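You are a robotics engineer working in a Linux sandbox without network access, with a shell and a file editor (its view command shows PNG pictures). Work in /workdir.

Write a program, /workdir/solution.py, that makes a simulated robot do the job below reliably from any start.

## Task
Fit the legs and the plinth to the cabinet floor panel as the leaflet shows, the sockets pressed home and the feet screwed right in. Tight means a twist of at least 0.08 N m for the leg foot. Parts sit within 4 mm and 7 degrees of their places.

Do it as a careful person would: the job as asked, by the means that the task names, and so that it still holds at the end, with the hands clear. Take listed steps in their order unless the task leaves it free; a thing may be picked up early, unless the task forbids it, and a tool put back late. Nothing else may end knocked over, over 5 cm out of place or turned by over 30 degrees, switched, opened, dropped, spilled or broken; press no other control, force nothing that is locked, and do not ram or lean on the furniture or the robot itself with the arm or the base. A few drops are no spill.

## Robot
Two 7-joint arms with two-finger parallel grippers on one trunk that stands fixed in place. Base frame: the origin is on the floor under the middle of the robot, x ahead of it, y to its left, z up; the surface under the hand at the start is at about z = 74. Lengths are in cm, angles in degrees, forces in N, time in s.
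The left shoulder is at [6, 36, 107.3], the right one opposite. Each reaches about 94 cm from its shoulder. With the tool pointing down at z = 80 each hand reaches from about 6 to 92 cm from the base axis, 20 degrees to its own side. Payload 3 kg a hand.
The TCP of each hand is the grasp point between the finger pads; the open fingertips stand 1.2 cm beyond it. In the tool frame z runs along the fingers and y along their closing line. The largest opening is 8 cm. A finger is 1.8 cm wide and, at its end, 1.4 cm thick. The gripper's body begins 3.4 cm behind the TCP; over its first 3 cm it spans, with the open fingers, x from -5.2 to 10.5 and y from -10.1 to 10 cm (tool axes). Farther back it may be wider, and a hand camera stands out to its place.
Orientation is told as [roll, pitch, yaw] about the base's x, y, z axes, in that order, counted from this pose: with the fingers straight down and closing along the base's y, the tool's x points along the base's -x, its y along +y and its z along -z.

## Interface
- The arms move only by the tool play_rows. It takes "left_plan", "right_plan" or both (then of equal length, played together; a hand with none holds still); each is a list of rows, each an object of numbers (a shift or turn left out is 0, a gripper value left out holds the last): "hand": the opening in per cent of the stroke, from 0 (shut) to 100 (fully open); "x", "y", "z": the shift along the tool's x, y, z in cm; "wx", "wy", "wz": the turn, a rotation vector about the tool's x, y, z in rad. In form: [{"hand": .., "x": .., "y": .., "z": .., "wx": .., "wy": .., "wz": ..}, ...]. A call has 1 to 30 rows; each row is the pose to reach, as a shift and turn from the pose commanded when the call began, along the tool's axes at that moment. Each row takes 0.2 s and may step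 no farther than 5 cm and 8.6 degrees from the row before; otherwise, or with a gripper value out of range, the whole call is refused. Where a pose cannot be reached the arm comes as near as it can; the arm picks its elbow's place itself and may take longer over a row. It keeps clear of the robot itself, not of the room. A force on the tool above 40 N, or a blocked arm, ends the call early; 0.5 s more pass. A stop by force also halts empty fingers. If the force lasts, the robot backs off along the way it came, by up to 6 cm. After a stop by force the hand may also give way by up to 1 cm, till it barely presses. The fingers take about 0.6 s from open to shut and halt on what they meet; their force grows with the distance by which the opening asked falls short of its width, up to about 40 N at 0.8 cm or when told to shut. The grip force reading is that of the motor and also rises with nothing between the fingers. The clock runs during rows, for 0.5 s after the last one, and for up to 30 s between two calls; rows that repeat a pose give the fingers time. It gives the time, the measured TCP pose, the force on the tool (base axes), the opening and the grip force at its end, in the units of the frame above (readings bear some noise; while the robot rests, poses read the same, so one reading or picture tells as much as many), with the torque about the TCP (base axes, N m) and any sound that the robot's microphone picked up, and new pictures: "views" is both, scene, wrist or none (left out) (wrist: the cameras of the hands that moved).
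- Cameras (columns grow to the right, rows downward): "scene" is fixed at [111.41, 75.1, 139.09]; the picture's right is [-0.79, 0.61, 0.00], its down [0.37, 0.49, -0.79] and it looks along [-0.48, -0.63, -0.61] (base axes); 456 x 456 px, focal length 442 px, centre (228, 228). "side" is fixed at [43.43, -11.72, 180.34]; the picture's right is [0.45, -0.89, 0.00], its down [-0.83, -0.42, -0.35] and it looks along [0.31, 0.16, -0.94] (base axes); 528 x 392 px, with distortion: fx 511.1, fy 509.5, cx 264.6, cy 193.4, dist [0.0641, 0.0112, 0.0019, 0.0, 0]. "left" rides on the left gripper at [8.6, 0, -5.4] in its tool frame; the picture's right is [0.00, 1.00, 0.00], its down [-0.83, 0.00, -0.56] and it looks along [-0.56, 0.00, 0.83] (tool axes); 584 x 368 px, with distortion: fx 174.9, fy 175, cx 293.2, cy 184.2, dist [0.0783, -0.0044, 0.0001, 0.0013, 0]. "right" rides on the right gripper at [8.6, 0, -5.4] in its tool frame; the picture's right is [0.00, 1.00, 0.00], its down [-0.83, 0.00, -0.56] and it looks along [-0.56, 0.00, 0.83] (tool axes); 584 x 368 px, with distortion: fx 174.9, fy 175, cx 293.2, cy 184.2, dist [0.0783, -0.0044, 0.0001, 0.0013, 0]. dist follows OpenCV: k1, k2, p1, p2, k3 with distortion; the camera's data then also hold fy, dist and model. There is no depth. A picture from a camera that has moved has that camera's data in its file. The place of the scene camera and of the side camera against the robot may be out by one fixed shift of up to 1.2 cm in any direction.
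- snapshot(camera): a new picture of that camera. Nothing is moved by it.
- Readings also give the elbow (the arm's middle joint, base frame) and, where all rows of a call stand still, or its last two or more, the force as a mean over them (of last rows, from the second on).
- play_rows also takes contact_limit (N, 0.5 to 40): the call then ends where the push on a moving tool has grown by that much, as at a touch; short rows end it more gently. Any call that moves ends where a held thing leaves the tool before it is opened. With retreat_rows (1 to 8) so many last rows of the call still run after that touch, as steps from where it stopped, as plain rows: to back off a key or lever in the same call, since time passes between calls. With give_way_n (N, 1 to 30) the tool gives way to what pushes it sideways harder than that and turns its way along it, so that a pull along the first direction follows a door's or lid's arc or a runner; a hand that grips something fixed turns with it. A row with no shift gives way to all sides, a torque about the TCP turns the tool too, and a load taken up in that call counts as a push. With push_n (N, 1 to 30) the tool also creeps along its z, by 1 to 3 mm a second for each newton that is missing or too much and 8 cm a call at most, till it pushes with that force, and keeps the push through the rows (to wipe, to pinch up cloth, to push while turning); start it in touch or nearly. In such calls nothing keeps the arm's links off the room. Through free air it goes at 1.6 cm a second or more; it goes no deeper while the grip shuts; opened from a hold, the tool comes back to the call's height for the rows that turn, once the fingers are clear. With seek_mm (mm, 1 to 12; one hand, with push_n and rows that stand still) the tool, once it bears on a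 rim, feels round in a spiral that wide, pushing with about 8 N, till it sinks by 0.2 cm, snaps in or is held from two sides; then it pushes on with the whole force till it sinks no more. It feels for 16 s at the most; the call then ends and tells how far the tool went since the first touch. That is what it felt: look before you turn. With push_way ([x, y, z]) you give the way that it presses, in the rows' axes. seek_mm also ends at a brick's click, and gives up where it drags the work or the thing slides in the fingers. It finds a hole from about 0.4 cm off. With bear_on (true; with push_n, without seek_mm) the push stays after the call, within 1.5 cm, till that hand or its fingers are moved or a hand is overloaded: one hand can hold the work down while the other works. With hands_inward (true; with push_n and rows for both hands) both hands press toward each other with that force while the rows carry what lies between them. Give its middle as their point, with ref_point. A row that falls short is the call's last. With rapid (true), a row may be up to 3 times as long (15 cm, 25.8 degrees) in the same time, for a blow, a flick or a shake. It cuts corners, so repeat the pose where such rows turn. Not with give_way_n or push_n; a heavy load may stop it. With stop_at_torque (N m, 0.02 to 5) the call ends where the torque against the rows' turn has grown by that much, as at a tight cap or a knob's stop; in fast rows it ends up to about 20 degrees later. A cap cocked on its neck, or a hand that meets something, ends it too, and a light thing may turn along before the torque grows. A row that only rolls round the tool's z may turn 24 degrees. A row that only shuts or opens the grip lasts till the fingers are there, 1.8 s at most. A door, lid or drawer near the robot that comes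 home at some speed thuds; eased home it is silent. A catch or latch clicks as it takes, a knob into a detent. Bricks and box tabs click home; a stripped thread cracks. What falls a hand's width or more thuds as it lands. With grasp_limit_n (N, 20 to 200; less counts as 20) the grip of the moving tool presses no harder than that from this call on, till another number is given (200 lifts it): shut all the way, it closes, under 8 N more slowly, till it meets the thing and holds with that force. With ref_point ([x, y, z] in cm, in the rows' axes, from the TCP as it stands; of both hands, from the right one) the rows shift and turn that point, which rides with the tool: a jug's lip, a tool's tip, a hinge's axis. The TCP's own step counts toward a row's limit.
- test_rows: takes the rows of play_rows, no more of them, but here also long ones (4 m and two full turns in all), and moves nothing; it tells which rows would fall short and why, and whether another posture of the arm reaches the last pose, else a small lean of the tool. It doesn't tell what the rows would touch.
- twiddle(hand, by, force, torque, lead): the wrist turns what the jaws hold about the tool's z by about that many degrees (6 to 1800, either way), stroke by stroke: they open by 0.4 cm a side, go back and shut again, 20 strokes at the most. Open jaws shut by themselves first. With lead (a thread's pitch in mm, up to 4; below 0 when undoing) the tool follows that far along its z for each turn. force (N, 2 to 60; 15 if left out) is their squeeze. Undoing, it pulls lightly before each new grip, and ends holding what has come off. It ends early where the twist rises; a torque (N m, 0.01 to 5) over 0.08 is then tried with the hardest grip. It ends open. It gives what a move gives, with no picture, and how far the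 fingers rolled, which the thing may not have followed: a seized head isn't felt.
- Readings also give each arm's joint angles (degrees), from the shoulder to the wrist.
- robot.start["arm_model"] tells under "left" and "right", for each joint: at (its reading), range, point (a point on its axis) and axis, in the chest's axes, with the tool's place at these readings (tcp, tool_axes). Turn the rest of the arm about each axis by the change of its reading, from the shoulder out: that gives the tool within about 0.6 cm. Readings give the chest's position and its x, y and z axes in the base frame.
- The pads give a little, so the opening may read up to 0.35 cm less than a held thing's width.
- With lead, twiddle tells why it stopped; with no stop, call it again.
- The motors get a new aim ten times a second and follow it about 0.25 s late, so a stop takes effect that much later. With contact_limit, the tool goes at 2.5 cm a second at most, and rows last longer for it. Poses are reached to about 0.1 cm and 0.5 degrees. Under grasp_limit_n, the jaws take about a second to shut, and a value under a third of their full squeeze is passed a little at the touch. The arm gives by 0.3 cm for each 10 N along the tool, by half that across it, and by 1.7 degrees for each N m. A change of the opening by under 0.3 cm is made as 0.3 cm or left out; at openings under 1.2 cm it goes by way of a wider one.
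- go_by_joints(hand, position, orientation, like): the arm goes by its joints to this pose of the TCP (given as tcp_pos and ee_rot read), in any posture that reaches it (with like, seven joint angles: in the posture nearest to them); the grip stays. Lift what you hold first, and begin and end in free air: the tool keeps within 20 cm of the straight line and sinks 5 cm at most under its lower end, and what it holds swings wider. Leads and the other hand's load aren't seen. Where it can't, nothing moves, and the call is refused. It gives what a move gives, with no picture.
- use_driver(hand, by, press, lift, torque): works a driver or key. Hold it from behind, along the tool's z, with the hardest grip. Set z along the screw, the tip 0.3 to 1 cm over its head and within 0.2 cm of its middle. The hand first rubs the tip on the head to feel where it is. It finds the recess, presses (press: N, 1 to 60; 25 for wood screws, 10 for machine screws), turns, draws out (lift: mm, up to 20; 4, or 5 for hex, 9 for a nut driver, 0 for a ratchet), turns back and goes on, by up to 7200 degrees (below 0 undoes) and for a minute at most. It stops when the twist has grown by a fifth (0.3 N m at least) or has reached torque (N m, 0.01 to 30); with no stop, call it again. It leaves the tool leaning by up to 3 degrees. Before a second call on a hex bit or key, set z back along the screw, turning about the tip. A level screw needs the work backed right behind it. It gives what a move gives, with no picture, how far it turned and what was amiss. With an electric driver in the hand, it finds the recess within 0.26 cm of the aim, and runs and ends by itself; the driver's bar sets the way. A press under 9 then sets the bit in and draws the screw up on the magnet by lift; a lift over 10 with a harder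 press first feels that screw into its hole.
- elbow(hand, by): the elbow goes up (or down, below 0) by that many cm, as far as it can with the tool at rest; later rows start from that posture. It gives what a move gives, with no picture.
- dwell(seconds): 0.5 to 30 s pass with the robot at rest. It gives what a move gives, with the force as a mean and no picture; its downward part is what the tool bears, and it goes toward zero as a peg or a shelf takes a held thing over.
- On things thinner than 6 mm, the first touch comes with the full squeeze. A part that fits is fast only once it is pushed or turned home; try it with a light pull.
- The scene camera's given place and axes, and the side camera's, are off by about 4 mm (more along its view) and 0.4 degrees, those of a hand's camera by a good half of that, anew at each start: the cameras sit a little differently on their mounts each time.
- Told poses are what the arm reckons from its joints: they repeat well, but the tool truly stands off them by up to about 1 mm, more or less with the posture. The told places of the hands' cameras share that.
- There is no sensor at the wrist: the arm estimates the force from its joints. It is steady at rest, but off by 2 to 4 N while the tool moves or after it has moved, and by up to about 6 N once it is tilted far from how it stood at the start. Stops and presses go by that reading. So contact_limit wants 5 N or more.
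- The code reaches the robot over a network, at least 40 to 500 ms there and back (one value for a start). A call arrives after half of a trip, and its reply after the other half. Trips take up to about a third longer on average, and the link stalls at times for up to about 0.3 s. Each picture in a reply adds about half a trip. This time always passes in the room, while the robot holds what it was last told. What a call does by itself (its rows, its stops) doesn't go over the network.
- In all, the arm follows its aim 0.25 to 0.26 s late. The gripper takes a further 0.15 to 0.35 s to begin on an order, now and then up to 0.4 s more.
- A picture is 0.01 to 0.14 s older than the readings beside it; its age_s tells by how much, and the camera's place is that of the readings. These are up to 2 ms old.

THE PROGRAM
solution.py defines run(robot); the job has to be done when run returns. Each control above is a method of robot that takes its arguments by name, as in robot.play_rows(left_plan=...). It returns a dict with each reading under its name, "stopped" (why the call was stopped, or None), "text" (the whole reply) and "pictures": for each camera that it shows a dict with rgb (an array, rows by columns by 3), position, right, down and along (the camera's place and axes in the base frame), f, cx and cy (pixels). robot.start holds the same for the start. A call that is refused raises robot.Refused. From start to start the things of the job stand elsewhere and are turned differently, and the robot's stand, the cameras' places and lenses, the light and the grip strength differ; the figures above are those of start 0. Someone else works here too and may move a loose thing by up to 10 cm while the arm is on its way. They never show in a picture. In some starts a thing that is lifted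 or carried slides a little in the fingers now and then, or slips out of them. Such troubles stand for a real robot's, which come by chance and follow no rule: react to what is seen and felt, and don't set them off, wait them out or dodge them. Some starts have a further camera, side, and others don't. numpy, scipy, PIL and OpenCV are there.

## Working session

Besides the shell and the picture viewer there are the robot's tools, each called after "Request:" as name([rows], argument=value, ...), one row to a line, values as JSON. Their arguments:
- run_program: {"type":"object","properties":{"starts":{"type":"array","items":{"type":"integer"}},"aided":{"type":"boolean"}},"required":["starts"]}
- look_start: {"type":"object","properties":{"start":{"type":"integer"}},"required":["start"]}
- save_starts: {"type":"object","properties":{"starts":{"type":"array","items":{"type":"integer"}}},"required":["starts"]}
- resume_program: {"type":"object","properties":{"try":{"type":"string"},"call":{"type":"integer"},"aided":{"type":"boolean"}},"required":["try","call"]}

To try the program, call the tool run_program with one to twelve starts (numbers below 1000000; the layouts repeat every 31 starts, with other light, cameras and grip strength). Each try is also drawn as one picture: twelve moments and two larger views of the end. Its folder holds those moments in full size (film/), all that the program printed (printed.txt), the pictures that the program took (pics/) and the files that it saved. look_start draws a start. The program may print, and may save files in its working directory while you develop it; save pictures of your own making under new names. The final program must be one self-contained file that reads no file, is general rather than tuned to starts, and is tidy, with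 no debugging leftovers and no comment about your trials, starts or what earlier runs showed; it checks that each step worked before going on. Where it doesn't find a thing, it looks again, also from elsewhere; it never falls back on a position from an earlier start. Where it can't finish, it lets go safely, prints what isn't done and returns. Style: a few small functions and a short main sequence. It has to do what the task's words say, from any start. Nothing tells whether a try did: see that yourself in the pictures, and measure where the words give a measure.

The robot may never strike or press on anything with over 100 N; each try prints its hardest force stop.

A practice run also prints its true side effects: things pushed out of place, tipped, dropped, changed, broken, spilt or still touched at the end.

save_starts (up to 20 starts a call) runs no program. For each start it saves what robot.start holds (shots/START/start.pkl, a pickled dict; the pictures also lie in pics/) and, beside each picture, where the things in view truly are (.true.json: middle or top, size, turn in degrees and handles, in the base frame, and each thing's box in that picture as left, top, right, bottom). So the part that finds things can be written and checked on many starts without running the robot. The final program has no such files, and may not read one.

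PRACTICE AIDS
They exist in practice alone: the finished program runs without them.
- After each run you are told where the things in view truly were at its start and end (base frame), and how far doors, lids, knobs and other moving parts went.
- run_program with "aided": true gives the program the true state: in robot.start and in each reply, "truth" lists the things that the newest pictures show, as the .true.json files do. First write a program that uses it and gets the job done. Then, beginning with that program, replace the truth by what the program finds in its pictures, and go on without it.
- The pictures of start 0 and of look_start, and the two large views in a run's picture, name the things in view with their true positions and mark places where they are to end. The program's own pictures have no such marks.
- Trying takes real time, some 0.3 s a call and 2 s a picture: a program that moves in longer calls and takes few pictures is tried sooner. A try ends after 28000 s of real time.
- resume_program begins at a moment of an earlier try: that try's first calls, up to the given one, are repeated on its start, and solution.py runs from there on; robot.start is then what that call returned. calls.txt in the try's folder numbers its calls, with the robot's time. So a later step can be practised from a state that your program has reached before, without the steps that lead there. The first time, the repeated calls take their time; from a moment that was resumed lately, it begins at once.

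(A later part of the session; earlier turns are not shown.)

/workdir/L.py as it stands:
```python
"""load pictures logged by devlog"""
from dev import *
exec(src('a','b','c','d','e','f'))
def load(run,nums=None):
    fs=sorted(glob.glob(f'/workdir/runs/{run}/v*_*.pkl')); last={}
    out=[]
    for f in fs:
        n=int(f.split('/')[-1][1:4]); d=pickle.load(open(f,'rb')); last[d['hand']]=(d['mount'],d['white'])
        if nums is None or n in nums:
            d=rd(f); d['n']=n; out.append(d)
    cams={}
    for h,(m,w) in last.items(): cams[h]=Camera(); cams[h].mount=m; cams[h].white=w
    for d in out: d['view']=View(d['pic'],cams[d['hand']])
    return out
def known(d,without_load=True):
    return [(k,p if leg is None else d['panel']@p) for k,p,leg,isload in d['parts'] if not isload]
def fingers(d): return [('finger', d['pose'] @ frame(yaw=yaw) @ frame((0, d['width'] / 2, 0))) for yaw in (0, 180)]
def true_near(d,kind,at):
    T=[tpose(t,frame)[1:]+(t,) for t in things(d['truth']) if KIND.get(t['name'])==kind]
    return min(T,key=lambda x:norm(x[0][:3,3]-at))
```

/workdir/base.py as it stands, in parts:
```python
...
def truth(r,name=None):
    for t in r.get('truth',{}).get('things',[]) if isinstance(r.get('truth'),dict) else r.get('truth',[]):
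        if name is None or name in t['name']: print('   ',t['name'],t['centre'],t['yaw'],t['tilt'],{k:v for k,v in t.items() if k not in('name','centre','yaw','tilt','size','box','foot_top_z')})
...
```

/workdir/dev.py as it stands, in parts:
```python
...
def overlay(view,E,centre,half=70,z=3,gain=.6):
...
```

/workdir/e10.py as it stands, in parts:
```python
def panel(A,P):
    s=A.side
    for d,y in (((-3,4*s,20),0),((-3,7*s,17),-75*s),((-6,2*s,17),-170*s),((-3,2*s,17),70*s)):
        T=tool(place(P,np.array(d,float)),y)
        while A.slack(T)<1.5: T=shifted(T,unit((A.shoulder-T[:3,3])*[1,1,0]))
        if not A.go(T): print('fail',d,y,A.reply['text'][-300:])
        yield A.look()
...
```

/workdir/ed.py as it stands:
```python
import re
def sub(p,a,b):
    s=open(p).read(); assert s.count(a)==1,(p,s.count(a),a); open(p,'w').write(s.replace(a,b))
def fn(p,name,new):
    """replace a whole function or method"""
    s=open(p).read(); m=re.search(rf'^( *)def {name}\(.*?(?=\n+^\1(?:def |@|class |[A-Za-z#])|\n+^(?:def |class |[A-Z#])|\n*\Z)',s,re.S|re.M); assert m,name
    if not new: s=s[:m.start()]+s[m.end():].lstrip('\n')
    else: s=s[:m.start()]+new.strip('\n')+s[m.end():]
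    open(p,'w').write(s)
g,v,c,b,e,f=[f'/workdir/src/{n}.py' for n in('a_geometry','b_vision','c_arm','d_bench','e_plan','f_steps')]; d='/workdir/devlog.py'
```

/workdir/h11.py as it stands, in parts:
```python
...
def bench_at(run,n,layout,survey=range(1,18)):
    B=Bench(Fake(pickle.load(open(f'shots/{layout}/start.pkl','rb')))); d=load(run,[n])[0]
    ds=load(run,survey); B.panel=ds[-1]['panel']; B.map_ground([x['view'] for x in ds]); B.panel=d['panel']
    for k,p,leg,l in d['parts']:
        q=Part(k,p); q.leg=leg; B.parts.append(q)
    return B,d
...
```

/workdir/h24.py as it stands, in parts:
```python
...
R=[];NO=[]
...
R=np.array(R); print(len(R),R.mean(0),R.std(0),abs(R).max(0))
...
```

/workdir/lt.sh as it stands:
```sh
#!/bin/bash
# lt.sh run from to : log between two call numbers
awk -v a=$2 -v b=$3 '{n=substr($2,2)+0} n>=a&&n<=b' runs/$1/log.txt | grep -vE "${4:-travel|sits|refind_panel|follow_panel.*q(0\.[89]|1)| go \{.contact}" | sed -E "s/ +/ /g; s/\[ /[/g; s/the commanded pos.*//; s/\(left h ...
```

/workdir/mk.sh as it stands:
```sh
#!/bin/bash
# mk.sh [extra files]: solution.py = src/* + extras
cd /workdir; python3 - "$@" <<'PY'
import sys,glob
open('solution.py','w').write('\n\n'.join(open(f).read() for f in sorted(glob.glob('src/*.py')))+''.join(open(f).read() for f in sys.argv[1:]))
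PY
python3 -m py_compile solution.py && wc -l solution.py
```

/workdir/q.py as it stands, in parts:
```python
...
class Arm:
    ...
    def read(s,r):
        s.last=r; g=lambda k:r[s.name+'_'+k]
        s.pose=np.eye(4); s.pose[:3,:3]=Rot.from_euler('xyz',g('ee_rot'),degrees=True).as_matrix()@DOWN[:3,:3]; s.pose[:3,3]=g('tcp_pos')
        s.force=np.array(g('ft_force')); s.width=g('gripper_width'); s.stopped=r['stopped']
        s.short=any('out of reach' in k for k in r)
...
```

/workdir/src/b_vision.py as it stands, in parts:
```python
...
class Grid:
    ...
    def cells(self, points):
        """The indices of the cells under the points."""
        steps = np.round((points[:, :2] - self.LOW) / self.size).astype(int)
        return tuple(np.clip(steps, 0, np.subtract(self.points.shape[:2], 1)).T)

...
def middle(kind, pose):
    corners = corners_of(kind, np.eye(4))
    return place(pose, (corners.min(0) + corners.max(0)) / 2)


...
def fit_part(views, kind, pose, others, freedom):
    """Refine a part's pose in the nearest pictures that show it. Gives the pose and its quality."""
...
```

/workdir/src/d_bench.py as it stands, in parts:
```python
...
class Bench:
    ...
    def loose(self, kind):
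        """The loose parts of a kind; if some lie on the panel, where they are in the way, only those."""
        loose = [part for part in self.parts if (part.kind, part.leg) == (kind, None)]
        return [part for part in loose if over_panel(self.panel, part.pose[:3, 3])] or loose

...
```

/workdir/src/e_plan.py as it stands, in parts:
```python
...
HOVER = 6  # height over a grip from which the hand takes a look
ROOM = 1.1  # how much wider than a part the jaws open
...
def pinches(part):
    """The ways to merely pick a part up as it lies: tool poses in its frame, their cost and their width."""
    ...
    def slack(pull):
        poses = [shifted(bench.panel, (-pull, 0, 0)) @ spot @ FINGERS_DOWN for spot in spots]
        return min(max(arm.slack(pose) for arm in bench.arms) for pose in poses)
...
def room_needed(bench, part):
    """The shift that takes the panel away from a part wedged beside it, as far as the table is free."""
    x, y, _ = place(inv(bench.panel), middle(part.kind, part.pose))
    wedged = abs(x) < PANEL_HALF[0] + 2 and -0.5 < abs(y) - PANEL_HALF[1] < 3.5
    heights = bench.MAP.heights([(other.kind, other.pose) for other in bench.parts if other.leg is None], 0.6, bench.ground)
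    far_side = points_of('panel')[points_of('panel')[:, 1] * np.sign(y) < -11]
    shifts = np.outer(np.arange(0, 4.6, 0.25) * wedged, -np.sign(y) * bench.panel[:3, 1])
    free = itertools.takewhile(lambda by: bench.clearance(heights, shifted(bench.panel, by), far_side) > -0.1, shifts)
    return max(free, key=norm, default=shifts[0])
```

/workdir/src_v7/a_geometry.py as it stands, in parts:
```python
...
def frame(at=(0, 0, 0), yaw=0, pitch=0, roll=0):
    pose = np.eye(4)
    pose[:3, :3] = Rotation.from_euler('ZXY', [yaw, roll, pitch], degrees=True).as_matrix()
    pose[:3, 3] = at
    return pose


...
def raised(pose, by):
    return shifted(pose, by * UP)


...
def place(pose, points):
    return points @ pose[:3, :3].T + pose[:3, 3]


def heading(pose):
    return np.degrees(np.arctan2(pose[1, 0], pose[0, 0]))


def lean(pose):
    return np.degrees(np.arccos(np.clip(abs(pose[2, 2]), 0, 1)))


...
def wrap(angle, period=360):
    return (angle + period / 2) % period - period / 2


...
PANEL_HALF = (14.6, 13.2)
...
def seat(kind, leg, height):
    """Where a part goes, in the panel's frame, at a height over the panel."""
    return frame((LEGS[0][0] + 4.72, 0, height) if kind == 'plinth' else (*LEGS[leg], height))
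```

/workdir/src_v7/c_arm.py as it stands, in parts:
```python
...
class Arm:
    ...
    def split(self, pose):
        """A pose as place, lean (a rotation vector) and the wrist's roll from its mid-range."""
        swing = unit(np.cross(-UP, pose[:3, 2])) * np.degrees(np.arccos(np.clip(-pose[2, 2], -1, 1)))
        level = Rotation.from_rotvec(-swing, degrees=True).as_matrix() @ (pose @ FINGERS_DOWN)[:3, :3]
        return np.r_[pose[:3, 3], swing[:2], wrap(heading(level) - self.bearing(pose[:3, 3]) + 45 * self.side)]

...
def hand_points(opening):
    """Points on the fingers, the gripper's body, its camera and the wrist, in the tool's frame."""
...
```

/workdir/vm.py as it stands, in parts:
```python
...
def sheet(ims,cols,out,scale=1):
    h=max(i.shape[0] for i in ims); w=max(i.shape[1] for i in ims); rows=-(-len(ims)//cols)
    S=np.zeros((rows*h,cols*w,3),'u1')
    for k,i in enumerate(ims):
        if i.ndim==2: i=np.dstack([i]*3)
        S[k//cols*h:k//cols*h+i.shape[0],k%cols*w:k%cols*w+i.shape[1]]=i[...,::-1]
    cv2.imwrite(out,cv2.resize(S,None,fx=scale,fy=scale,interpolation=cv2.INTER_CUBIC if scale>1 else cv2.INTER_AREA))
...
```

```bash
cd /workdir; python3 - <<'E'
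from ed import *
sub(e,"-0.5 < abs(y) - PANEL_HALF[1] < 3.5","-0.5 < abs(y) - PANEL_HALF[1] < 4.2")
sub(e,"""    heights = bench.MAP.heights([(other.kind, other.pose) for other in bench.parts if other.leg is None], 0.6, bench.ground)
""","""    loose = [(other.kind, other.pose) for other in bench.parts if other.leg is None]
    heights = bench.MAP.heights(loose, 0.3, bench.ground)
""")
E
./mk.sh devlog.py xg.py
```

```text
1697 solution.py
```

Request:
run_program(starts=[405,415,416,417,418,419], aided=true)

```text
start 405: the program ran to its end; ended at 2174 s after 999 calls; force stops 0; side effects: none; picture: runs/037_start405/film.png
truly, at the start (base frame, cm): cabinet floor panel middle [72.1, 10.7, 74.9], turned -90.0 degrees; leg tube middle [86.2, -12.9, 80.2], turned -95.0 degrees; leg tube middle [85.7, -18.9, 80.2], turned -95.0 degrees; leg tube middle [85.2, -24.9, 80.2], turned -95.0 degrees; leg tube middle [84.7, -30.9, 80.2], turned -95.0 degrees; plinth clip middle [78.7, 41.0, 77.1], turned -94.0 degrees; plinth clip middle [78.1, 32.0, 77.1], turned -94.0 degrees; plinth middle [71.9, 48.6, 83.6], turned -4.0 degrees; leg socket middle [61.9, 42.2, 77.1], turned -94.0 degrees; leg foot middle [67.4, -15.5, 76.1], turned -95.0 degrees; leg socket middle [61.2, 33.2, 77.1], turned -94.0 degrees; leg foot middle [66.6, -25.4, 76.1], turned -95.0 degrees; leg socket middle [69.9, 41.6, 77.1], turned -94.0 degrees; leg foot middle [76.4, -16.2, 76.1], turned -95.0 degrees; leg socket middle [69.2, 32.6, 77.1], turned -94.0 degrees; leg foot middle [69.5, -35.7, 75.8], turned -169.0 degrees
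truly, at the end (base frame, cm): cabinet floor panel middle [67.7, 6.5, 74.9], turned -82.0 degrees; leg tube middle [73.9, 16.2, 82.0], turned -83.0 degrees; leg tube middle [56.9, 13.9, 82.0], turned 97.0 degrees; leg tube middle [76.3, -1.2, 82.0], turned -142.0 degrees; leg tube middle [59.2, -3.5, 82.0], turned -82.0 degrees; plinth clip middle [74.8, 16.3, 79.1], turned -83.0 degrees; plinth clip middle [77.1, -1.0, 79.1], turned -81.0 degrees; plinth middle [71.9, 48.6, 83.6], turned -4.0 degrees; leg socket middle [59.2, -3.5, 76.5], turned 98.0 degrees; leg foot middle [67.4, -15.5, 76.1], turned -95.0 degrees; leg socket middle [56.9, 13.9, 76.6], turned -82.0 degrees; leg foot middle [66.6, -25.4, 76.1], turned -95.0 degrees; leg socket middle [73.9, 16.2, 76.5], turned 98.0 degrees; leg foot middle [76.4, -16.2, 76.1], turned -95.0 degrees; leg socket middle [76.3, -1.2, 76.5], turned -82.0 degrees; leg foot middle [69.5, -35.7, 75.8], turned -169.0 degrees
Not done: 4 x foot, 1 x plinth.

start 415: the program ran to its end; ended at 1652 s after 759 calls; force stops 0; side effects: none; picture: runs/037_start415/film.png
truly, at the start (base frame, cm): cabinet floor panel middle [71.2, 7.4, 74.9], turned -94.0 degrees; leg tube middle [82.4, -11.9, 80.2], turned -90.0 degrees; leg tube middle [82.4, -17.9, 80.2], turned -90.0 degrees; leg tube middle [82.4, -23.9, 80.2], turned -90.0 degrees; leg tube middle [82.4, -29.9, 80.2], turned -90.0 degrees; plinth clip middle [76.4, 38.0, 77.1], turned -92.0 degrees; plinth clip middle [76.1, 29.0, 77.1], turned -92.0 degrees; plinth middle [69.3, 45.3, 83.6], turned -2.0 degrees; leg socket middle [59.5, 38.5, 77.1], turned -92.0 degrees; leg foot middle [63.9, -15.9, 76.1], turned -90.0 degrees;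 leg socket middle [59.3, 29.5, 77.1], turned -92.0 degrees; leg foot middle [64.6, -35.2, 75.8], turned -85.0 degrees; leg socket middle [67.5, 38.3, 77.1], turned -92.0 degrees; leg foot middle [72.9, -15.9, 76.1], turned -90.0 degrees; leg socket middle [67.3, 29.3, 77.1], turned -92.0 degrees; leg foot middle [72.9, -25.9, 76.1], turned -90.0 degrees
truly, at the end (base frame, cm): cabinet floor panel middle [66.6, 8.1, 74.9], turned -93.0 degrees; leg tube middle [57.3, 17.3, 82.0], turned -93.0 degrees; leg tube middle [90.5, -2.2, 75.6], turned 179.0 degrees; leg tube middle [74.5, 16.5, 82.0], turned -92.0 degrees; leg tube middle [73.7, -1.1, 82.0], turned -91.0 degrees; plinth clip middle [76.4, 38.0, 77.1], turned -92.0 degrees; plinth clip middle [76.1, 29.0, 77.1], turned -92.0 degrees; plinth middle [69.3, 45.3, 83.6], turned -2.0 degrees; leg socket middle [73.7, -1.1, 76.6], turned -93.0 degrees; leg foot middle [63.9, -15.9, 76.1], turned -90.0 degrees; leg socket middle [56.5, -0.3, 76.6], turned -93.0 degrees; leg foot middle [64.6, -35.2, 75.8], turned -85.0 degrees; leg socket middle [74.5, 16.5, 76.6], turned 87.0 degrees; leg foot middle [72.9, -15.9, 76.1], turned -90.0 degrees; leg socket middle [57.3, 17.3, 76.6], turned -93.0 degrees; leg foot middle [72.9, -25.9, 76.1], turned -90.0 degrees
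Not done: 1 x tube, 2 x clip, 4 x foot, 1 x plinth.

start 416: the program ran to its end; ended at 1170 s after 594 calls; force stops 0; side effects: none; picture: runs/037_start416/film.png
truly, at the start (base frame, cm): cabinet floor panel middle [74.0, 14.0, 74.9], turned -96.0 degrees; leg tube middle [82.3, -5.1, 80.2], turned -89.0 degrees; leg tube middle [82.4, -11.1, 80.2], turned -89.0 degrees; leg tube middle [82.6, -17.1, 80.2], turned -89.0 degrees; leg tube middle [82.7, -23.1, 80.2], turned -89.0 degrees; plinth clip middle [81.2, 46.6, 77.1], turned -100.0 degrees; plinth clip middle [79.7, 37.7, 77.1], turned -99.0 degrees; plinth middle [75.1, 54.8, 83.6], turned -10.0 degrees; leg socket middle [64.5, 49.4, 77.1], turned -100.0 degrees; leg foot middle [63.9, -9.5, 76.1], turned -89.0 degrees; leg socket middle [63.0, 40.5, 77.1], turned -100.0 degrees; leg foot middle [71.9, -34.2, 75.7], turned -91.0 degrees; leg socket middle [72.4, 48.0, 77.1], turned -100.0 degrees; leg foot middle [72.9, -9.3, 76.1], turned -89.0 degrees; leg socket middle [70.9, 39.2, 77.1], turned -100.0 degrees; leg foot middle [73.1, -19.3, 76.1], turned -89.0 degrees
truly, at the end (base frame, cm): cabinet floor panel middle [69.1, 14.3, 74.9], turned -95.0 degrees; leg tube middle [75.8, 4.8, 82.0], turned -95.0 degrees; leg tube middle [60.3, 24.0, 82.0], turned -35.0 degrees; leg tube middle [77.4, 22.4, 82.0], turned -95.0 degrees; leg tube middle [58.6, 6.4, 82.0], turned 26.0 degrees; plinth clip middle [78.2, 22.3, 79.1], turned -95.0 degrees; plinth clip middle [76.6, 4.7, 79.1], turned -95.0 degrees; plinth middle [75.0, 54.8, 83.6], turned -10.0 degrees; leg socket middle [58.6, 6.4, 76.5], turned -95.0 degrees; leg foot middle [63.9, -9.5, 76.1], turned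 -89.0 degrees; leg socket middle [75.8, 4.8, 76.5], turned -95.0 degrees; leg foot middle [71.9, -34.2, 75.7], turned -91.0 degrees; leg socket middle [77.4, 22.3, 76.5], turned 85.0 degrees; leg foot middle [72.9, -9.3, 76.1], turned -89.0 degrees; leg socket middle [60.3, 23.9, 76.6], turned -95.0 degrees; leg foot middle [73.2, -19.3, 76.1], turned -73.0 degrees
Not done: 4 x foot, 1 x plinth.

start 417: the program ran to its end; ended at 3162 s after 1406 calls; force stops 0; side effects: none; picture: runs/037_start417/film.png
truly, at the start (base frame, cm): cabinet floor panel middle [69.4, 8.0, 74.9], turned -93.0 degrees; leg tube middle [84.9, -11.5, 80.2], turned -91.0 degrees; leg tube middle [84.8, -17.5, 80.2], turned -91.0 degrees; leg tube middle [84.7, -23.5, 80.2], turned -91.0 degrees; leg tube middle [84.6, -29.5, 80.2], turned -91.0 degrees; plinth clip middle [82.6, 39.1, 77.1], turned -92.0 degrees; plinth clip middle [82.3, 30.1, 77.1], turned -92.0 degrees; plinth middle [75.4, 46.4, 83.6], turned -2.0 degrees; leg socket middle [65.7, 39.6, 77.1], turned -92.0 degrees; leg foot middle [66.3, -15.2, 76.1], turned -91.0 degrees; leg socket middle [65.5, 30.6, 77.1], turned -92.0 degrees; leg foot middle [66.2, -25.2, 76.1], turned -91.0 degrees; leg socket middle [73.7, 39.4, 77.1], turned -92.0 degrees; leg foot middle [75.3, -15.4, 76.1], turned -91.0 degrees; leg socket middle [73.5, 30.4, 77.1], turned -92.0 degrees; leg foot middle [75.6, -34.0, 75.8], turned -176.0 degrees
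truly, at the end (base frame, cm): cabinet floor panel middle [66.8, 7.2, 74.9], turned -95.0 degrees; leg tube middle [56.3, -0.7, 82.0], turned -157.0 degrees; leg tube middle [73.4, -2.2, 82.0], turned -155.0 degrees; leg tube middle [75.0, 15.3, 82.0], turned 84.0 degrees; leg tube middle [57.9, 16.8, 82.0], turned -35.0 degrees; plinth clip middle [75.9, 15.3, 79.1], turned -95.0 degrees; plinth clip middle [74.3, -2.3, 79.1], turned -94.0 degrees; plinth middle [75.4, 46.4, 83.6], turned -2.0 degrees; leg socket middle [73.5, -2.2, 76.6], turned 85.0 degrees; leg foot middle [66.3, -15.2, 76.1], turned -91.0 degrees; leg socket middle [56.3, -0.7, 76.6], turned -95.0 degrees; leg foot middle [66.2, -25.2, 76.1], turned -91.0 degrees; leg socket middle [75.0, 15.3, 76.6], turned 85.0 degrees; leg foot middle [75.3, -15.5, 76.1], turned -90.0 degrees; leg socket middle [57.9, 16.9, 76.5], turned -95.0 degrees; leg foot middle [76.7, -33.4, 75.8], turned -175.0 degrees
Not done: 4 x foot, 1 x plinth.

start 418: the program ran to its end; ended at 1757 s after 794 calls; force stops 0; side effects: none; picture: runs/037_start418/film.png
truly, at the start (base frame, cm): cabinet floor panel middle [74.0, 8.0, 74.9], turned -90.0 degrees; leg tube middle [83.0, -11.5, 80.2], turned -90.0 degrees; leg tube middle [83.0, -17.5, 80.2], turned -90.0 degrees; leg tube middle [83.0, -23.5, 80.2], turned -90.0 degrees; leg tube middle [83.0, -29.5, 80.2], turned -90.0 degrees; plinth clip middle [80.6, 38.0, 77.1], turned -88.0 degrees; plinth clip middle [80.9, 29.0, 77.1], turned -88.0 degrees; plinth middle [73.0, 44.9, 83.6], turned 2.0 degrees; leg socket middle [63.7, 37.5, 77.1], turned -88.0 degrees; leg foot middle [64.5, -15.5, 76.1], turned -90.0 degrees;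 leg socket middle [64.0, 28.5, 77.1], turned -88.0 degrees; leg foot middle [69.3, -34.1, 75.8], turned 131.0 degrees; leg socket middle [71.7, 37.8, 77.1], turned -88.0 degrees; leg foot middle [73.5, -15.5, 76.1], turned -90.0 degrees; leg socket middle [72.0, 28.8, 77.1], turned -88.0 degrees; leg foot middle [73.5, -25.5, 76.1], turned -90.0 degrees
truly, at the end (base frame, cm): cabinet floor panel middle [66.7, 8.8, 74.9], turned -88.0 degrees; leg tube middle [74.0, 17.8, 82.0], turned -88.0 degrees; leg tube middle [56.8, 17.3, 82.0], turned -88.0 degrees; leg tube middle [57.3, -0.3, 82.0], turned -29.0 degrees; leg tube middle [74.5, 0.2, 82.0], turned -88.0 degrees; plinth clip middle [74.8, 17.9, 79.1], turned -86.0 degrees; plinth clip middle [75.3, 0.4, 79.1], turned -73.0 degrees; plinth middle [73.0, 44.9, 83.6], turned 2.0 degrees; leg socket middle [74.0, 17.8, 76.5], turned -88.0 degrees; leg foot middle [64.5, -15.5, 76.1], turned -90.0 degrees; leg socket middle [57.3, -0.3, 76.5], turned -88.0 degrees; leg foot middle [69.3, -34.1, 75.8], turned 131.0 degrees; leg socket middle [74.5, 0.2, 76.5], turned 92.0 degrees; leg foot middle [73.5, -15.5, 76.1], turned -90.0 degrees; leg socket middle [56.8, 17.3, 76.5], turned 92.0 degrees; leg foot middle [73.5, -25.5, 76.1], turned -90.0 degrees
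Not done: 4 x foot, 1 x plinth.

start 419: the program ran to its end; ended at 1919 s after 808 calls; force stops 0; side effects: none; picture: runs/037_start419/film.png
truly, at the start (base frame, cm): cabinet floor panel middle [74.0, 13.0, 74.9], turned -90.0 degrees; leg tube middle [83.2, -5.9, 80.2], turned -89.0 degrees; leg tube middle [83.3, -11.9, 80.2], turned -89.0 degrees; leg tube middle [83.4, -17.9, 80.2], turned -89.0 degrees; leg tube middle [83.6, -23.8, 80.2], turned -89.0 degrees; plinth clip middle [81.1, 42.2, 77.1], turned -96.0 degrees; plinth clip middle [80.1, 33.3, 77.1], turned -96.0 degrees; plinth middle [74.5, 50.1, 83.6], turned -6.0 degrees; leg socket middle [64.3, 44.1, 77.1], turned -96.0 degrees; leg foot middle [64.8, -10.3, 76.1], turned -89.0 degrees; leg socket middle [63.3, 35.2, 77.1], turned -96.0 degrees; leg foot middle [63.7, -29.8, 75.8], turned 170.0 degrees; leg socket middle [72.3, 43.2, 77.1], turned -96.0 degrees; leg foot middle [73.8, -10.1, 76.1], turned -89.0 degrees; leg socket middle [71.3, 34.3, 77.1], turned -96.0 degrees; leg foot middle [74.0, -20.1, 76.1], turned -89.0 degrees
truly, at the end (base frame, cm): cabinet floor panel middle [69.0, 13.5, 74.9], turned -89.0 degrees; leg tube middle [59.4, 4.6, 82.0], turned -30.0 degrees; leg tube middle [59.2, 22.2, 82.0], turned -148.0 degrees; leg tube middle [76.6, 4.8, 82.0], turned -90.0 degrees; leg tube middle [76.3, 22.4, 82.0], turned -89.0 degrees; plinth clip middle [77.4, 4.8, 79.1], turned -87.0 degrees; plinth clip middle [85.7, 23.3, 74.7], turned -5.0 degrees; plinth middle [74.5, 50.1, 83.6], turned -6.0 degrees; leg socket middle [76.4, 22.4, 76.6], turned -89.0 degrees; leg foot middle [64.8, -10.3, 76.1], turned -89.0 degrees; leg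 socket middle [59.4, 4.6, 76.6], turned -89.0 degrees; leg foot middle [63.7, -29.8, 75.8], turned 170.0 degrees; leg socket middle [76.6, 4.8, 76.5], turned -89.0 degrees; leg foot middle [73.8, -10.1, 76.1], turned -89.0 degrees; leg socket middle [59.2, 22.2, 76.6], turned -89.0 degrees; leg foot middle [74.0, -20.1, 76.1], turned -89.0 degrees
Not done: 1 x clip, 4 x foot, 1 x plinth.
```

```bash
cd /workdir; for r in 415 419 418; do echo == $r; ./lu.sh 037_start$r | head -24; done
```

```text
== 415
#81 slide_panel [-4.25 0. 0.]
#108 drop socket 4 8 [68.32 25.8 90.24]
#156 search v48 m0 socket[69.4 18.3 77.6]L179
#156 TM left pick lean 40 grip 4.5 to [60.45 30.5 79.21] over 89 lean 50
#213 search v66 m0 socket[65.3 30.4 78.2]L180
#235 TM left pick lean 30 grip 6.0 to [64.57 34.36 78.84] over 80 lean 50
#250 put_back socket[64.3 34.9 78.6]y30t93
#297 search v88 m0 socket[64.2 34.8 78.5]L93
#297 TM left pick lean 0 grip 6.0 to [64.57 34.63 78.25] over 44 lean 50
#311 put_back socket[64.5 35.1 78.2]y53t31
#357 search v106 m0 
#394 drop tube 4 13 [77.4 -10.92 98.65]
#443 search v130 m0 tube[90.6 -2.2 75.6]L90
#538 TM none
#538 ! no tube  turn_over
#570 search v164 m0 
#570 TM none
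#570 ! no tube  turn_over
#601 search v176 m0 
#601 TM none
#601 ! no tube  turn_over
#632 search v188 m0 
#632 TM none
#632 ! no tube  turn_over
== 419
#82 slide_panel [-4.5 0. 0.]
#129 drop socket 6 20 [73.4 33.63 87.4]
#178 search v52 m0 socket[73.5 28.6 77.4]L72
#210 drop tube 9 15 [69.44 3.04 100.14]
#258 search v76 m0 tube[68.8 4.3 81.6]
#328 ! the right hand  row 12 (right hand): the held thing left the tool must_go
#372 search v107 m0 tube[58.3 15.1 77.4]L90
#372 TM right pick lean 40 grip 3.5 to [74.97 -36.7 73.96] over 0 lean 50
#391 put_back tube[75.1 -36.6 79.8]y77t0
#433 search v126 m0 tube[75. -36.5 79.8]
#492 drop clip 4 10 [79.45 25.24 92.77]
#543 search v157 m0 clip[85.4 22.6 75.5]L25
#561 TM left pick lean 10 grip 5.0 to [69.43 39.95 76.93] over 15 lean 20
#569 ! the jaws did not close on a clip as they should pick
#617 search v179 m0 
#617 TM none
#617 ! no clip  turn_over
#650 search v191 m0 
#650 TM none
#650 ! no clip  turn_over
#681 search v203 m0 
#681 TM none
#681 ! no clip  turn_over
#712 search v215 m0 
== 418
#57 drop socket 2 5 [68.12 22.85 89.26]
#105 search v36 m0 socket[66.6 21.7 76.7]L35
#138 slide_panel [-5.75 0. 0.]
#295 drop tube 10 13 [61.01 10.44 99.89]
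#343 search v94 m0 tube[60.6 11.4 81.6]
#401 drop clip 5 10 [78.44 16.81 93.14]
#452 search v125 m0 clip[78.2 16.3 76.7]L15
#452 TM none
#452 TM left pick lean 0 grip 4.5 to [64.86 9.06 76.35] over 15 lean 0 WITHOUT
#464 put_back tube[64.1 57.1 79.8]y-90t0
#464 TM left pick lean 0 grip 4.5 to [64.86 9.06 76.35] over 15 lean 0
#470 ! a clip is not where it was sight
#528 search v148 m0 tube[64. 57.2 79.8]
#596 TM none
#596 TM left pick lean 0 grip 4.5 to [64.86 8.82 75.8] over 0 lean 0 WITHOUT
#608 put_back tube[64. 57.1 79.8]y-30t0
#608 TM left pick lean 0 grip 4.5 to [64.86 8.82 75.8] over 0 lean 0
#623 put_back panel[66.7 8.8 74.9]y-88t0 clip[65.4 8.8 76.5]y-87t0
#682 search v185 m0 clip[65.3 9. 76.5]
```

```bash
cd /workdir; ./lu.sh 037_start417 | head -50
```

```text
#81 slide_panel [-2. 0. 0.]
#108 drop socket 5 8 [72.53 23.37 91.31]
#156 search v48 m0 socket[73. 23.2 76.6]L49
#281 drop tube 6 9 [77.6 -8.21 100.43]
#329 search v86 m0 tube[76.7 -10.2 78.5]L70
#329 TM right pick lean 10 grip 4.0 to [66.63 -46.95 75.6] over 90 lean 10
#390 search v105 m0 tube[64. -41.6 75.5]L89
#446 TM right pick lean 40 grip 3.5 to [63.9 -41.52 73.95] over 0 lean 49
#462 put_back tube[63.4 -41.3 79.8]y0t0
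#504 search v136 m0 
#556 drop clip 4 9 [80.31 31.76 93.07]
#607 search v165 m0 clip[79.8 18.5 76.5]
#607 TM left pick lean 10 grip 6.0 to [70.63 35.66 76.4] over 0 lean 10
#612 ! a clip is not where it was sight
#659 search v183 m0 clip[78.7 15.7 76.5]
#659 TM none
#659 TM left pick lean 10 grip 4.5 to [70.56 35.27 76.4] over 0 lean 10 WITHOUT
#672 put_back tube[63.8 57.7 79.8]y30t0
#672 TM left pick lean 10 grip 4.5 to [70.56 35.27 76.4] over 0 lean 10
#689 put_back clip[70.1 34.3 77.1]y142t0
#748 search v206 m0 clip[70.2 34.3 77.1] tube[63.9 57.6 79.8]
#756 ! the left hand  row 7 (left hand): the held thing left the tool must_go
#802 search v223 m0 tube[72.1 9.2 77.4]L89
#822 TM right pick lean 10 grip 4.0 to [58.08 -41.7 75.59] over 90 lean 9
#835 ! the right hand  row 3 (right hand): the held thing left the tool must_go
#880 search v246 m0 
#880 TM right pick lean 0 grip 4.5 to [59.1 -38.5 75.59] over 90 lean 1
#940 search v265 m0 tube[65.7 -39. 75.7]L90
#949 ! a tube is not where it was sight
#996 search v284 m0 
#1027 TM right pick lean 0 grip 4.0 to [58.08 -41.61 75.6] over 90 lean 0
#1039 ! the right hand  row 5 (right hand): the held thing left the tool must_go
#1080 search v309 m0 
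#1080 TM right pick lean 0 grip 3.5 to [58.08 -41.89 75.6] over 90 lean 0
#1095 put_back tube[64. -42.3 75.6]y-89t90
#1137 search v328 m0 tube[64.1 -42.3 75.6]L90
#1137 TM right pick lean 40 grip 3.5 to [63.87 -41.85 73.97] over 1 lean 50
#1143 ! a tube is not where it was sight
#1184 search v347 m0 tube[71.3 -47.8 75.6]L90
#1184 TM right pick lean 0 grip 4.5 to [59.04 -45.01 75.59] over 90 lean 0
#1199 put_back tube[63.9 -41.6 75.6]y120t90
#1240 search v366 m0 tube[64. -41.7 75.5]L90
#1240 TM right pick lean 40 grip 3.5 to [63.89 -41.82 73.96] over 0 lean 50
#1255 put_back tube[63.8 -41.4 79.8]y118t0
#1306 search v389 m0 
#1341 ! the jaws did not close on a clip as they should pick
```

```bash
cd /workdir; ./lt.sh 037_start418 682 800 "travel|refind_panel|follow_panel|sits|go \{" 150 | head -40; python3 - <<'E'
import ast
last=None
for l in open('runs/037_start418/truth.txt'):
    n,t,rest=l.split(' ',2); c=[(x[1],x[2],x[3]) for x in ast.literal_eval(rest) if x[0]=='clip' and x[1][1]<4]
    if c and c!=last: print(n,c); last=c
E
```

```text
#682 search v185 missing 0 foot[73.5 -15.5 76.1] foot[73.5 -25.5 76.1] foot[69.3 -34.1 75.8] foot[64.5 -15.5 76.1] plinth[72.8 45.1 83.7] clip[80.5 38
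#682 next_move tube [56.7 17.47 76.2 ] -> leg 0 left tilt 0 cost 0.0
#685 sight v186 moved 0.11 err[0.02 0.04 0.1 ] yaw-1.3 lean0.0/0
#688 grip {} [56.82, 17.32, 85.24] F [0.5, -0.7, 0.9] w 3.12 
#693 check_load v188 tube q0.98 w3.12 err[0.07 0.07 0.12] yaw-0.9 lean0.2/0
#696 sink h0.50 off[0.13 -0.07]
#697 press {p12} [74.01, 17.84, 85.23] F [-0.4, -0.1, 10.1] w 3.12 
#699 grip {} [74.01, 17.88, 85.12] F [0.9, -0.8, 1.2] w 4.48 
#701 inspect True tube 0 tube[74. 17.8 82. ]y-88t0 socket[74. 17.8 76.5]y-88t0
#701 next_move tube [57.27 -0.17 76.2 ] -> leg 2 left tilt 0 cost 0.0
#703 sight v190 moved 0.15 err[-0.01 0.15 0.12] yaw-0.2 lean0.0/0
#706 grip {} [57.31, -0.07, 85.22] F [1.4, 1.3, 0.9] w 3.2 
#711 check_load v192 tube q0.83 w3.2 err[-0.02 0.09 0.3 ] yaw-0.6 lean0.2/1
#715 sink h0.67 off[0.04 0.01]
#716 press {p12} [56.76, 17.46, 85.23] F [-1.0, 0.2, 11.7] w 3.2 
#718 grip {} [56.74, 17.49, 85.23] F [1.4, 0.2, 0.3] w 4.6 
#720 inspect True tube 2 tube[56.8 17.3 82. ]y-88t0 socket[56.8 17.3 76.5]y92t0
#720 next_move tube [63.84 57.27 74. ] -> leg 3 left tilt 0 cost 0.2
#725 sight v195 moved 0.15 err[-0.02 0.1 0. ] yaw-18.3 lean0.0/0
#727 sight v196 moved 0.05 err[-0.02 0.05 0. ] yaw-19.8 lean0.0/0
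#730 grip {} [63.92, 57.16, 82.95] F [1.1, -0.6, 0.6] w 3.2 
#736 check_load v198 tube q0.75 w3.2 err[0.03 0.07 0.05] yaw3.6 lean0.1/0
#740 sink h2.22 off[0.09 -0.02]
#741 press {p6, 0.15} [57.35, -0.16, 86.74] F [0.9, -0.7, 0.4] w 3.2 row 5 : the torque grew by the 
#743 sink h0.47 off[0.09 -0.05]
#744 press {p12} [57.37, -0.2, 85.14] F [-0.5, 0.6, 11.1] w 3.2 
#746 grip {} [57.35, -0.17, 85.04] F [0.6, 0.6, 1.6] w 4.6 
#748 inspect True tube 3 tube[57.3 -0.3 82. ]y-29t0 socket[57.3 -0.3 76.5]y-88t0
#748 next_move clip [64.49 8.95 75.8 ] -> leg 1 right tilt 0 cost 0.3
#752 sight v200 moved 0.23 err[-0.11 0.15 0. ] yaw13.2 lean0.0/0
#754 sight v201 moved 0.09 err[-0.13 0.02 0.01] yaw-0.3 lean0.0/0
#757 grip {} [65.23, 8.88, 77.31] F [0.8, -1.0, 0.1] w 5.76 
#760 check_load v202 clip q0.70 w5.76 err[-0.11 -0.04 0.09] yaw-0.1 lean0.1/0
#763 sink h10.54 off[-0.03 -0.02]
#765 sink h9.62 off[-0.01 -0.02]
#766 press {p10, 'give_way_n': 3} [75.38, 0.41, 86.78] F [-0.7, -1.8, 9.8] w 5.76 
#768 grip {} [75.4, 0.41, 86.53] F [-0.4, -0.4, 0.5] w 7.16 
#770 inspect True clip 1 tube[74.5 0.2 82. ]y-88t0 clip[75.3 0.4 79.1]y-73t0 socket[74.5 0.2 76.5]y92t0
#770 next_move clip [79.64 38.35 76.4 ] -> leg 0 left tilt 8 cost 2.9
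#775 sight v204 moved 0.11 err[-0.04 0.28 0. ] yaw-0.8 lean0.0/0
759 [([75.4, 0.5, 93.5], -88.0, 0)]
761 [([75.4, 0.4, 91.3], -88.0, 0)]
762 [([75.3, 0.3, 89.0], -88.0, 0)]
763 [([75.4, 0.3, 87.0], -88.0, 0)]
764 [([75.4, 0.3, 86.1], -88.0, 0)]
765 [([75.4, 0.3, 86.0], -88.0, 0)]
767 [([75.4, 0.3, 85.9], -88.0, 0)]
768 [([75.3, 0.4, 79.1], -73.0, 0)]
```

```bash
cd /workdir; cat > h65.py <<'E'
"""why no pinch, at a logged view: run view layout kind"""
from h11 import *
run,n,kind=sys.argv[1],int(sys.argv[2]),sys.argv[3]
B,d=bench_at(run,n,int(run.split('start')[1])%31)
for P in B.loose(kind):
    T=true_near(d,kind,P.pose[:3,3])[1]; print(middle(kind,P.pose),heading(P.pose),lean(P.pose),T['centre'],T['yaw'],T['tilt'],place(inv(B.panel),P.pose[:3,3])); H=B.heights(.3,P); R=[]
    for arm in B.arms:
        for g,cst,w in pinches(P):
            pose=P.pose@g; pts=hand_points(w+ROOM); q=place(pose,pts); cl=q[:,2]-H[B.MAP.cells(q)]; j=cl.argmin()
            sl=min(arm.slack(pose),arm.slack(raised(pose,HOVER))); roll=arm.split(pose)[5]
            R.append((min(cl[j]-.05,0)+min(sl-.1,0)+min(161-abs(roll),0)/10,arm.name,cl[j],pts[j],sl,roll,lean(pose),w,cst,H[B.MAP.cells(q)][j]))
    R.sort(key=lambda r:-r[0]); print(P.kind,len(R),sum(r[0]==0 for r in R))
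    for r in R[:3]: print(f'   {r[1]} clear {r[2]:.1f} at {r[3]} vs {r[9]:.1f} slack {r[4]:.1f} roll {r[5]:.0f} lean {r[6]:.0f} w{r[7]} cost {r[8]:.1f}')
    im=cv2.resize(np.clip((H-73)*25,0,255).astype('u1'),None,fx=2,fy=2,interpolation=0)[::-1,::-1]
E
OMP_NUM_THREADS=1 python3 h65.py 037_start419 180 clip; OMP_NUM_THREADS=1 python3 h65.py 037_start415 165 tube; OMP_NUM_THREADS=1 python3 - <<'E'
from L import *
ims=[]
for run,ns,at in (('037_start419',(154,155,156),(85.5,23,75)),('037_start415',(127,128,129),(90.5,-2,75.6))):
  for d in load(run,ns): ims.append(overlay(d['view'],[],at,half=75,z=2,gain=.6))
sheet(ims,3,'o.png',1)
E
```

```text
[85.88 23.3  74.7 ] -94.82430019297037 8.537736462515939e-07 [85.7, 23.3, 74.7] -5.0 180 [16.95 10.45 -1.8 ]
clip 3396 0
   left clear -1.1 at [ 0.9  -3.55  1.2 ] vs 75.8 slack 2.1 roll 24 lean 10 w6.0 cost 10.4
   left clear -1.3 at [-0.9  4.7  1.2] vs 76.4 slack 1.2 roll 94 lean 10 w5.5 cost 14.6
   left clear -1.3 at [ 0.9 -4.7  1.2] vs 76.4 slack 1.2 roll -86 lean 10 w5.5 cost 14.6
[90.56 -2.17 75.56] 179.40176140185437 89.84752460798957 [90.5, -2.2, 75.6] 179.0 90 [ 24.64 -14.92  -0.26]
tube 660 0
   right clear -9.3 at [  2.2 -10.3  -3.4] vs 89.7 slack -7.7 roll 25 lean 20 w3.5 cost 25.1
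   right clear -9.3 at [-2.2 10.3 -3.4] vs 89.7 slack -7.7 roll -155 lean 20 w3.5 cost 25.1
   right clear -9.8 at [  2.2 -10.3  -3.4] vs 89.7 slack -7.3 roll 26 lean 20 w3.5 cost 16.1
```

View /workdir/o.png

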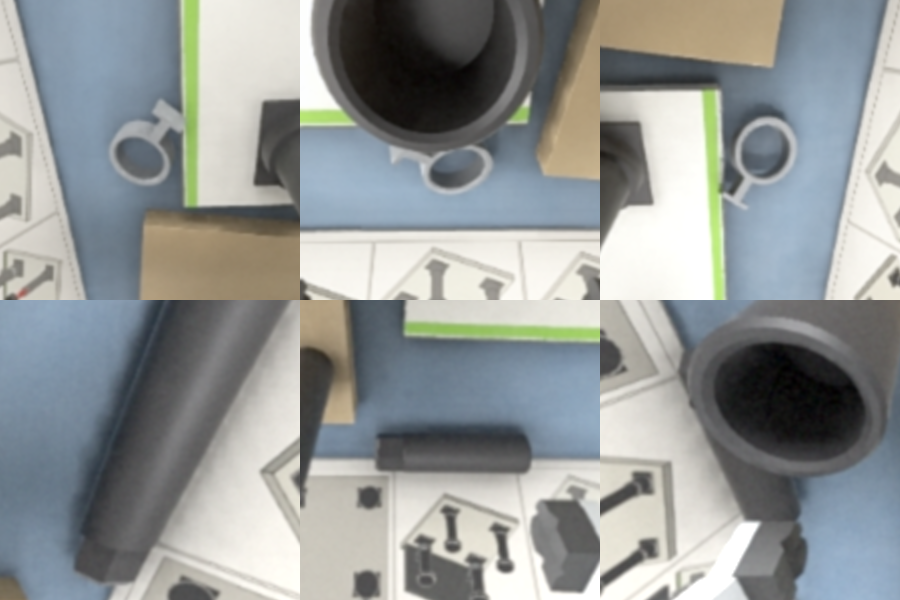

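```bash
cd /workdir; cat > h66.py <<'E'
"""heading of fitted clips from the inspection picture"""
from L import *
import multiprocessing as mp,re
def job(x):
    run,n,leg=x; d=load(run,[n])[0]; v=d['view']; nxt=load(run,[n+1]); panel=nxt[0]['panel'] if nxt else d['panel']
    P=panel@seat('clip',leg,2.6); O=[(k,p if l is None else panel@p) for k,p,l,ld in d['parts'] if not(k=='clip' and l==leg)]
    try: T=true_near(d,'clip',P[:3,3])[1]
    except ValueError: return
    if norm(T['centre']-P[:3,3])>2: return
    true=wrap(T['yaw']+90-heading(panel))
    F=[fit_part([v],'clip',P@frame(yaw=y),O,(.1,.1,.1,.1,.1,8)) for y in range(-45,46,9)]
    p,q=max(F,key=lambda f:f[1])
    return run,n,leg,round(true,1),round(wrap(heading(p)-heading(panel)),1),round(float(q),2)
J=[]
for f in sorted(glob.glob('runs/0[23]*/log.txt')):
    if f>'runs/027':
        for m in re.finditer(r'sits v(\d+) clip (\d)',open(f).read()):
            if glob.glob(f'{f[:-8]}/v{int(m.group(1)):03d}_inspect.pkl'): J.append((f[5:-8],int(m.group(1)),int(m.group(2))))
with mp.Pool(2) as p: R=[r for r in p.map(job,J,2) if r]
t=np.array([r[3] for r in R]); e=np.array([r[4]-r[3] for r in R]); print(len(R),'true',np.percentile(abs(t),[50,90,97,100]),'err',np.percentile(abs(e),[50,90,97,100]),'q',np.percentile([r[5] for r in R],[0,10,50]))
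for r in R:
    if abs(r[3])>3.5 or abs(r[4]-r[3])>3: print(*r)
E
OMP_NUM_THREADS=1 python3 h66.py
```

```text
85 true [ 0.7   3.36  5.75 14.9 ] err [0.4  0.9  1.15 1.5 ] q [0.65 0.73 0.8 ]
027_start325 63 1 -5.7 -5.6 0.81
028_start332 65 1 4.5 4.8 0.79
028_start334 61 1 5.8 5.7 0.83
029_start335 65 0 6.5 6.9 0.79
029_start338 63 1 -5.0 -3.9 0.86
034_start383 124 1 -4.6 -4.8 0.77
037_start418 203 1 14.9 14.4 0.72
```

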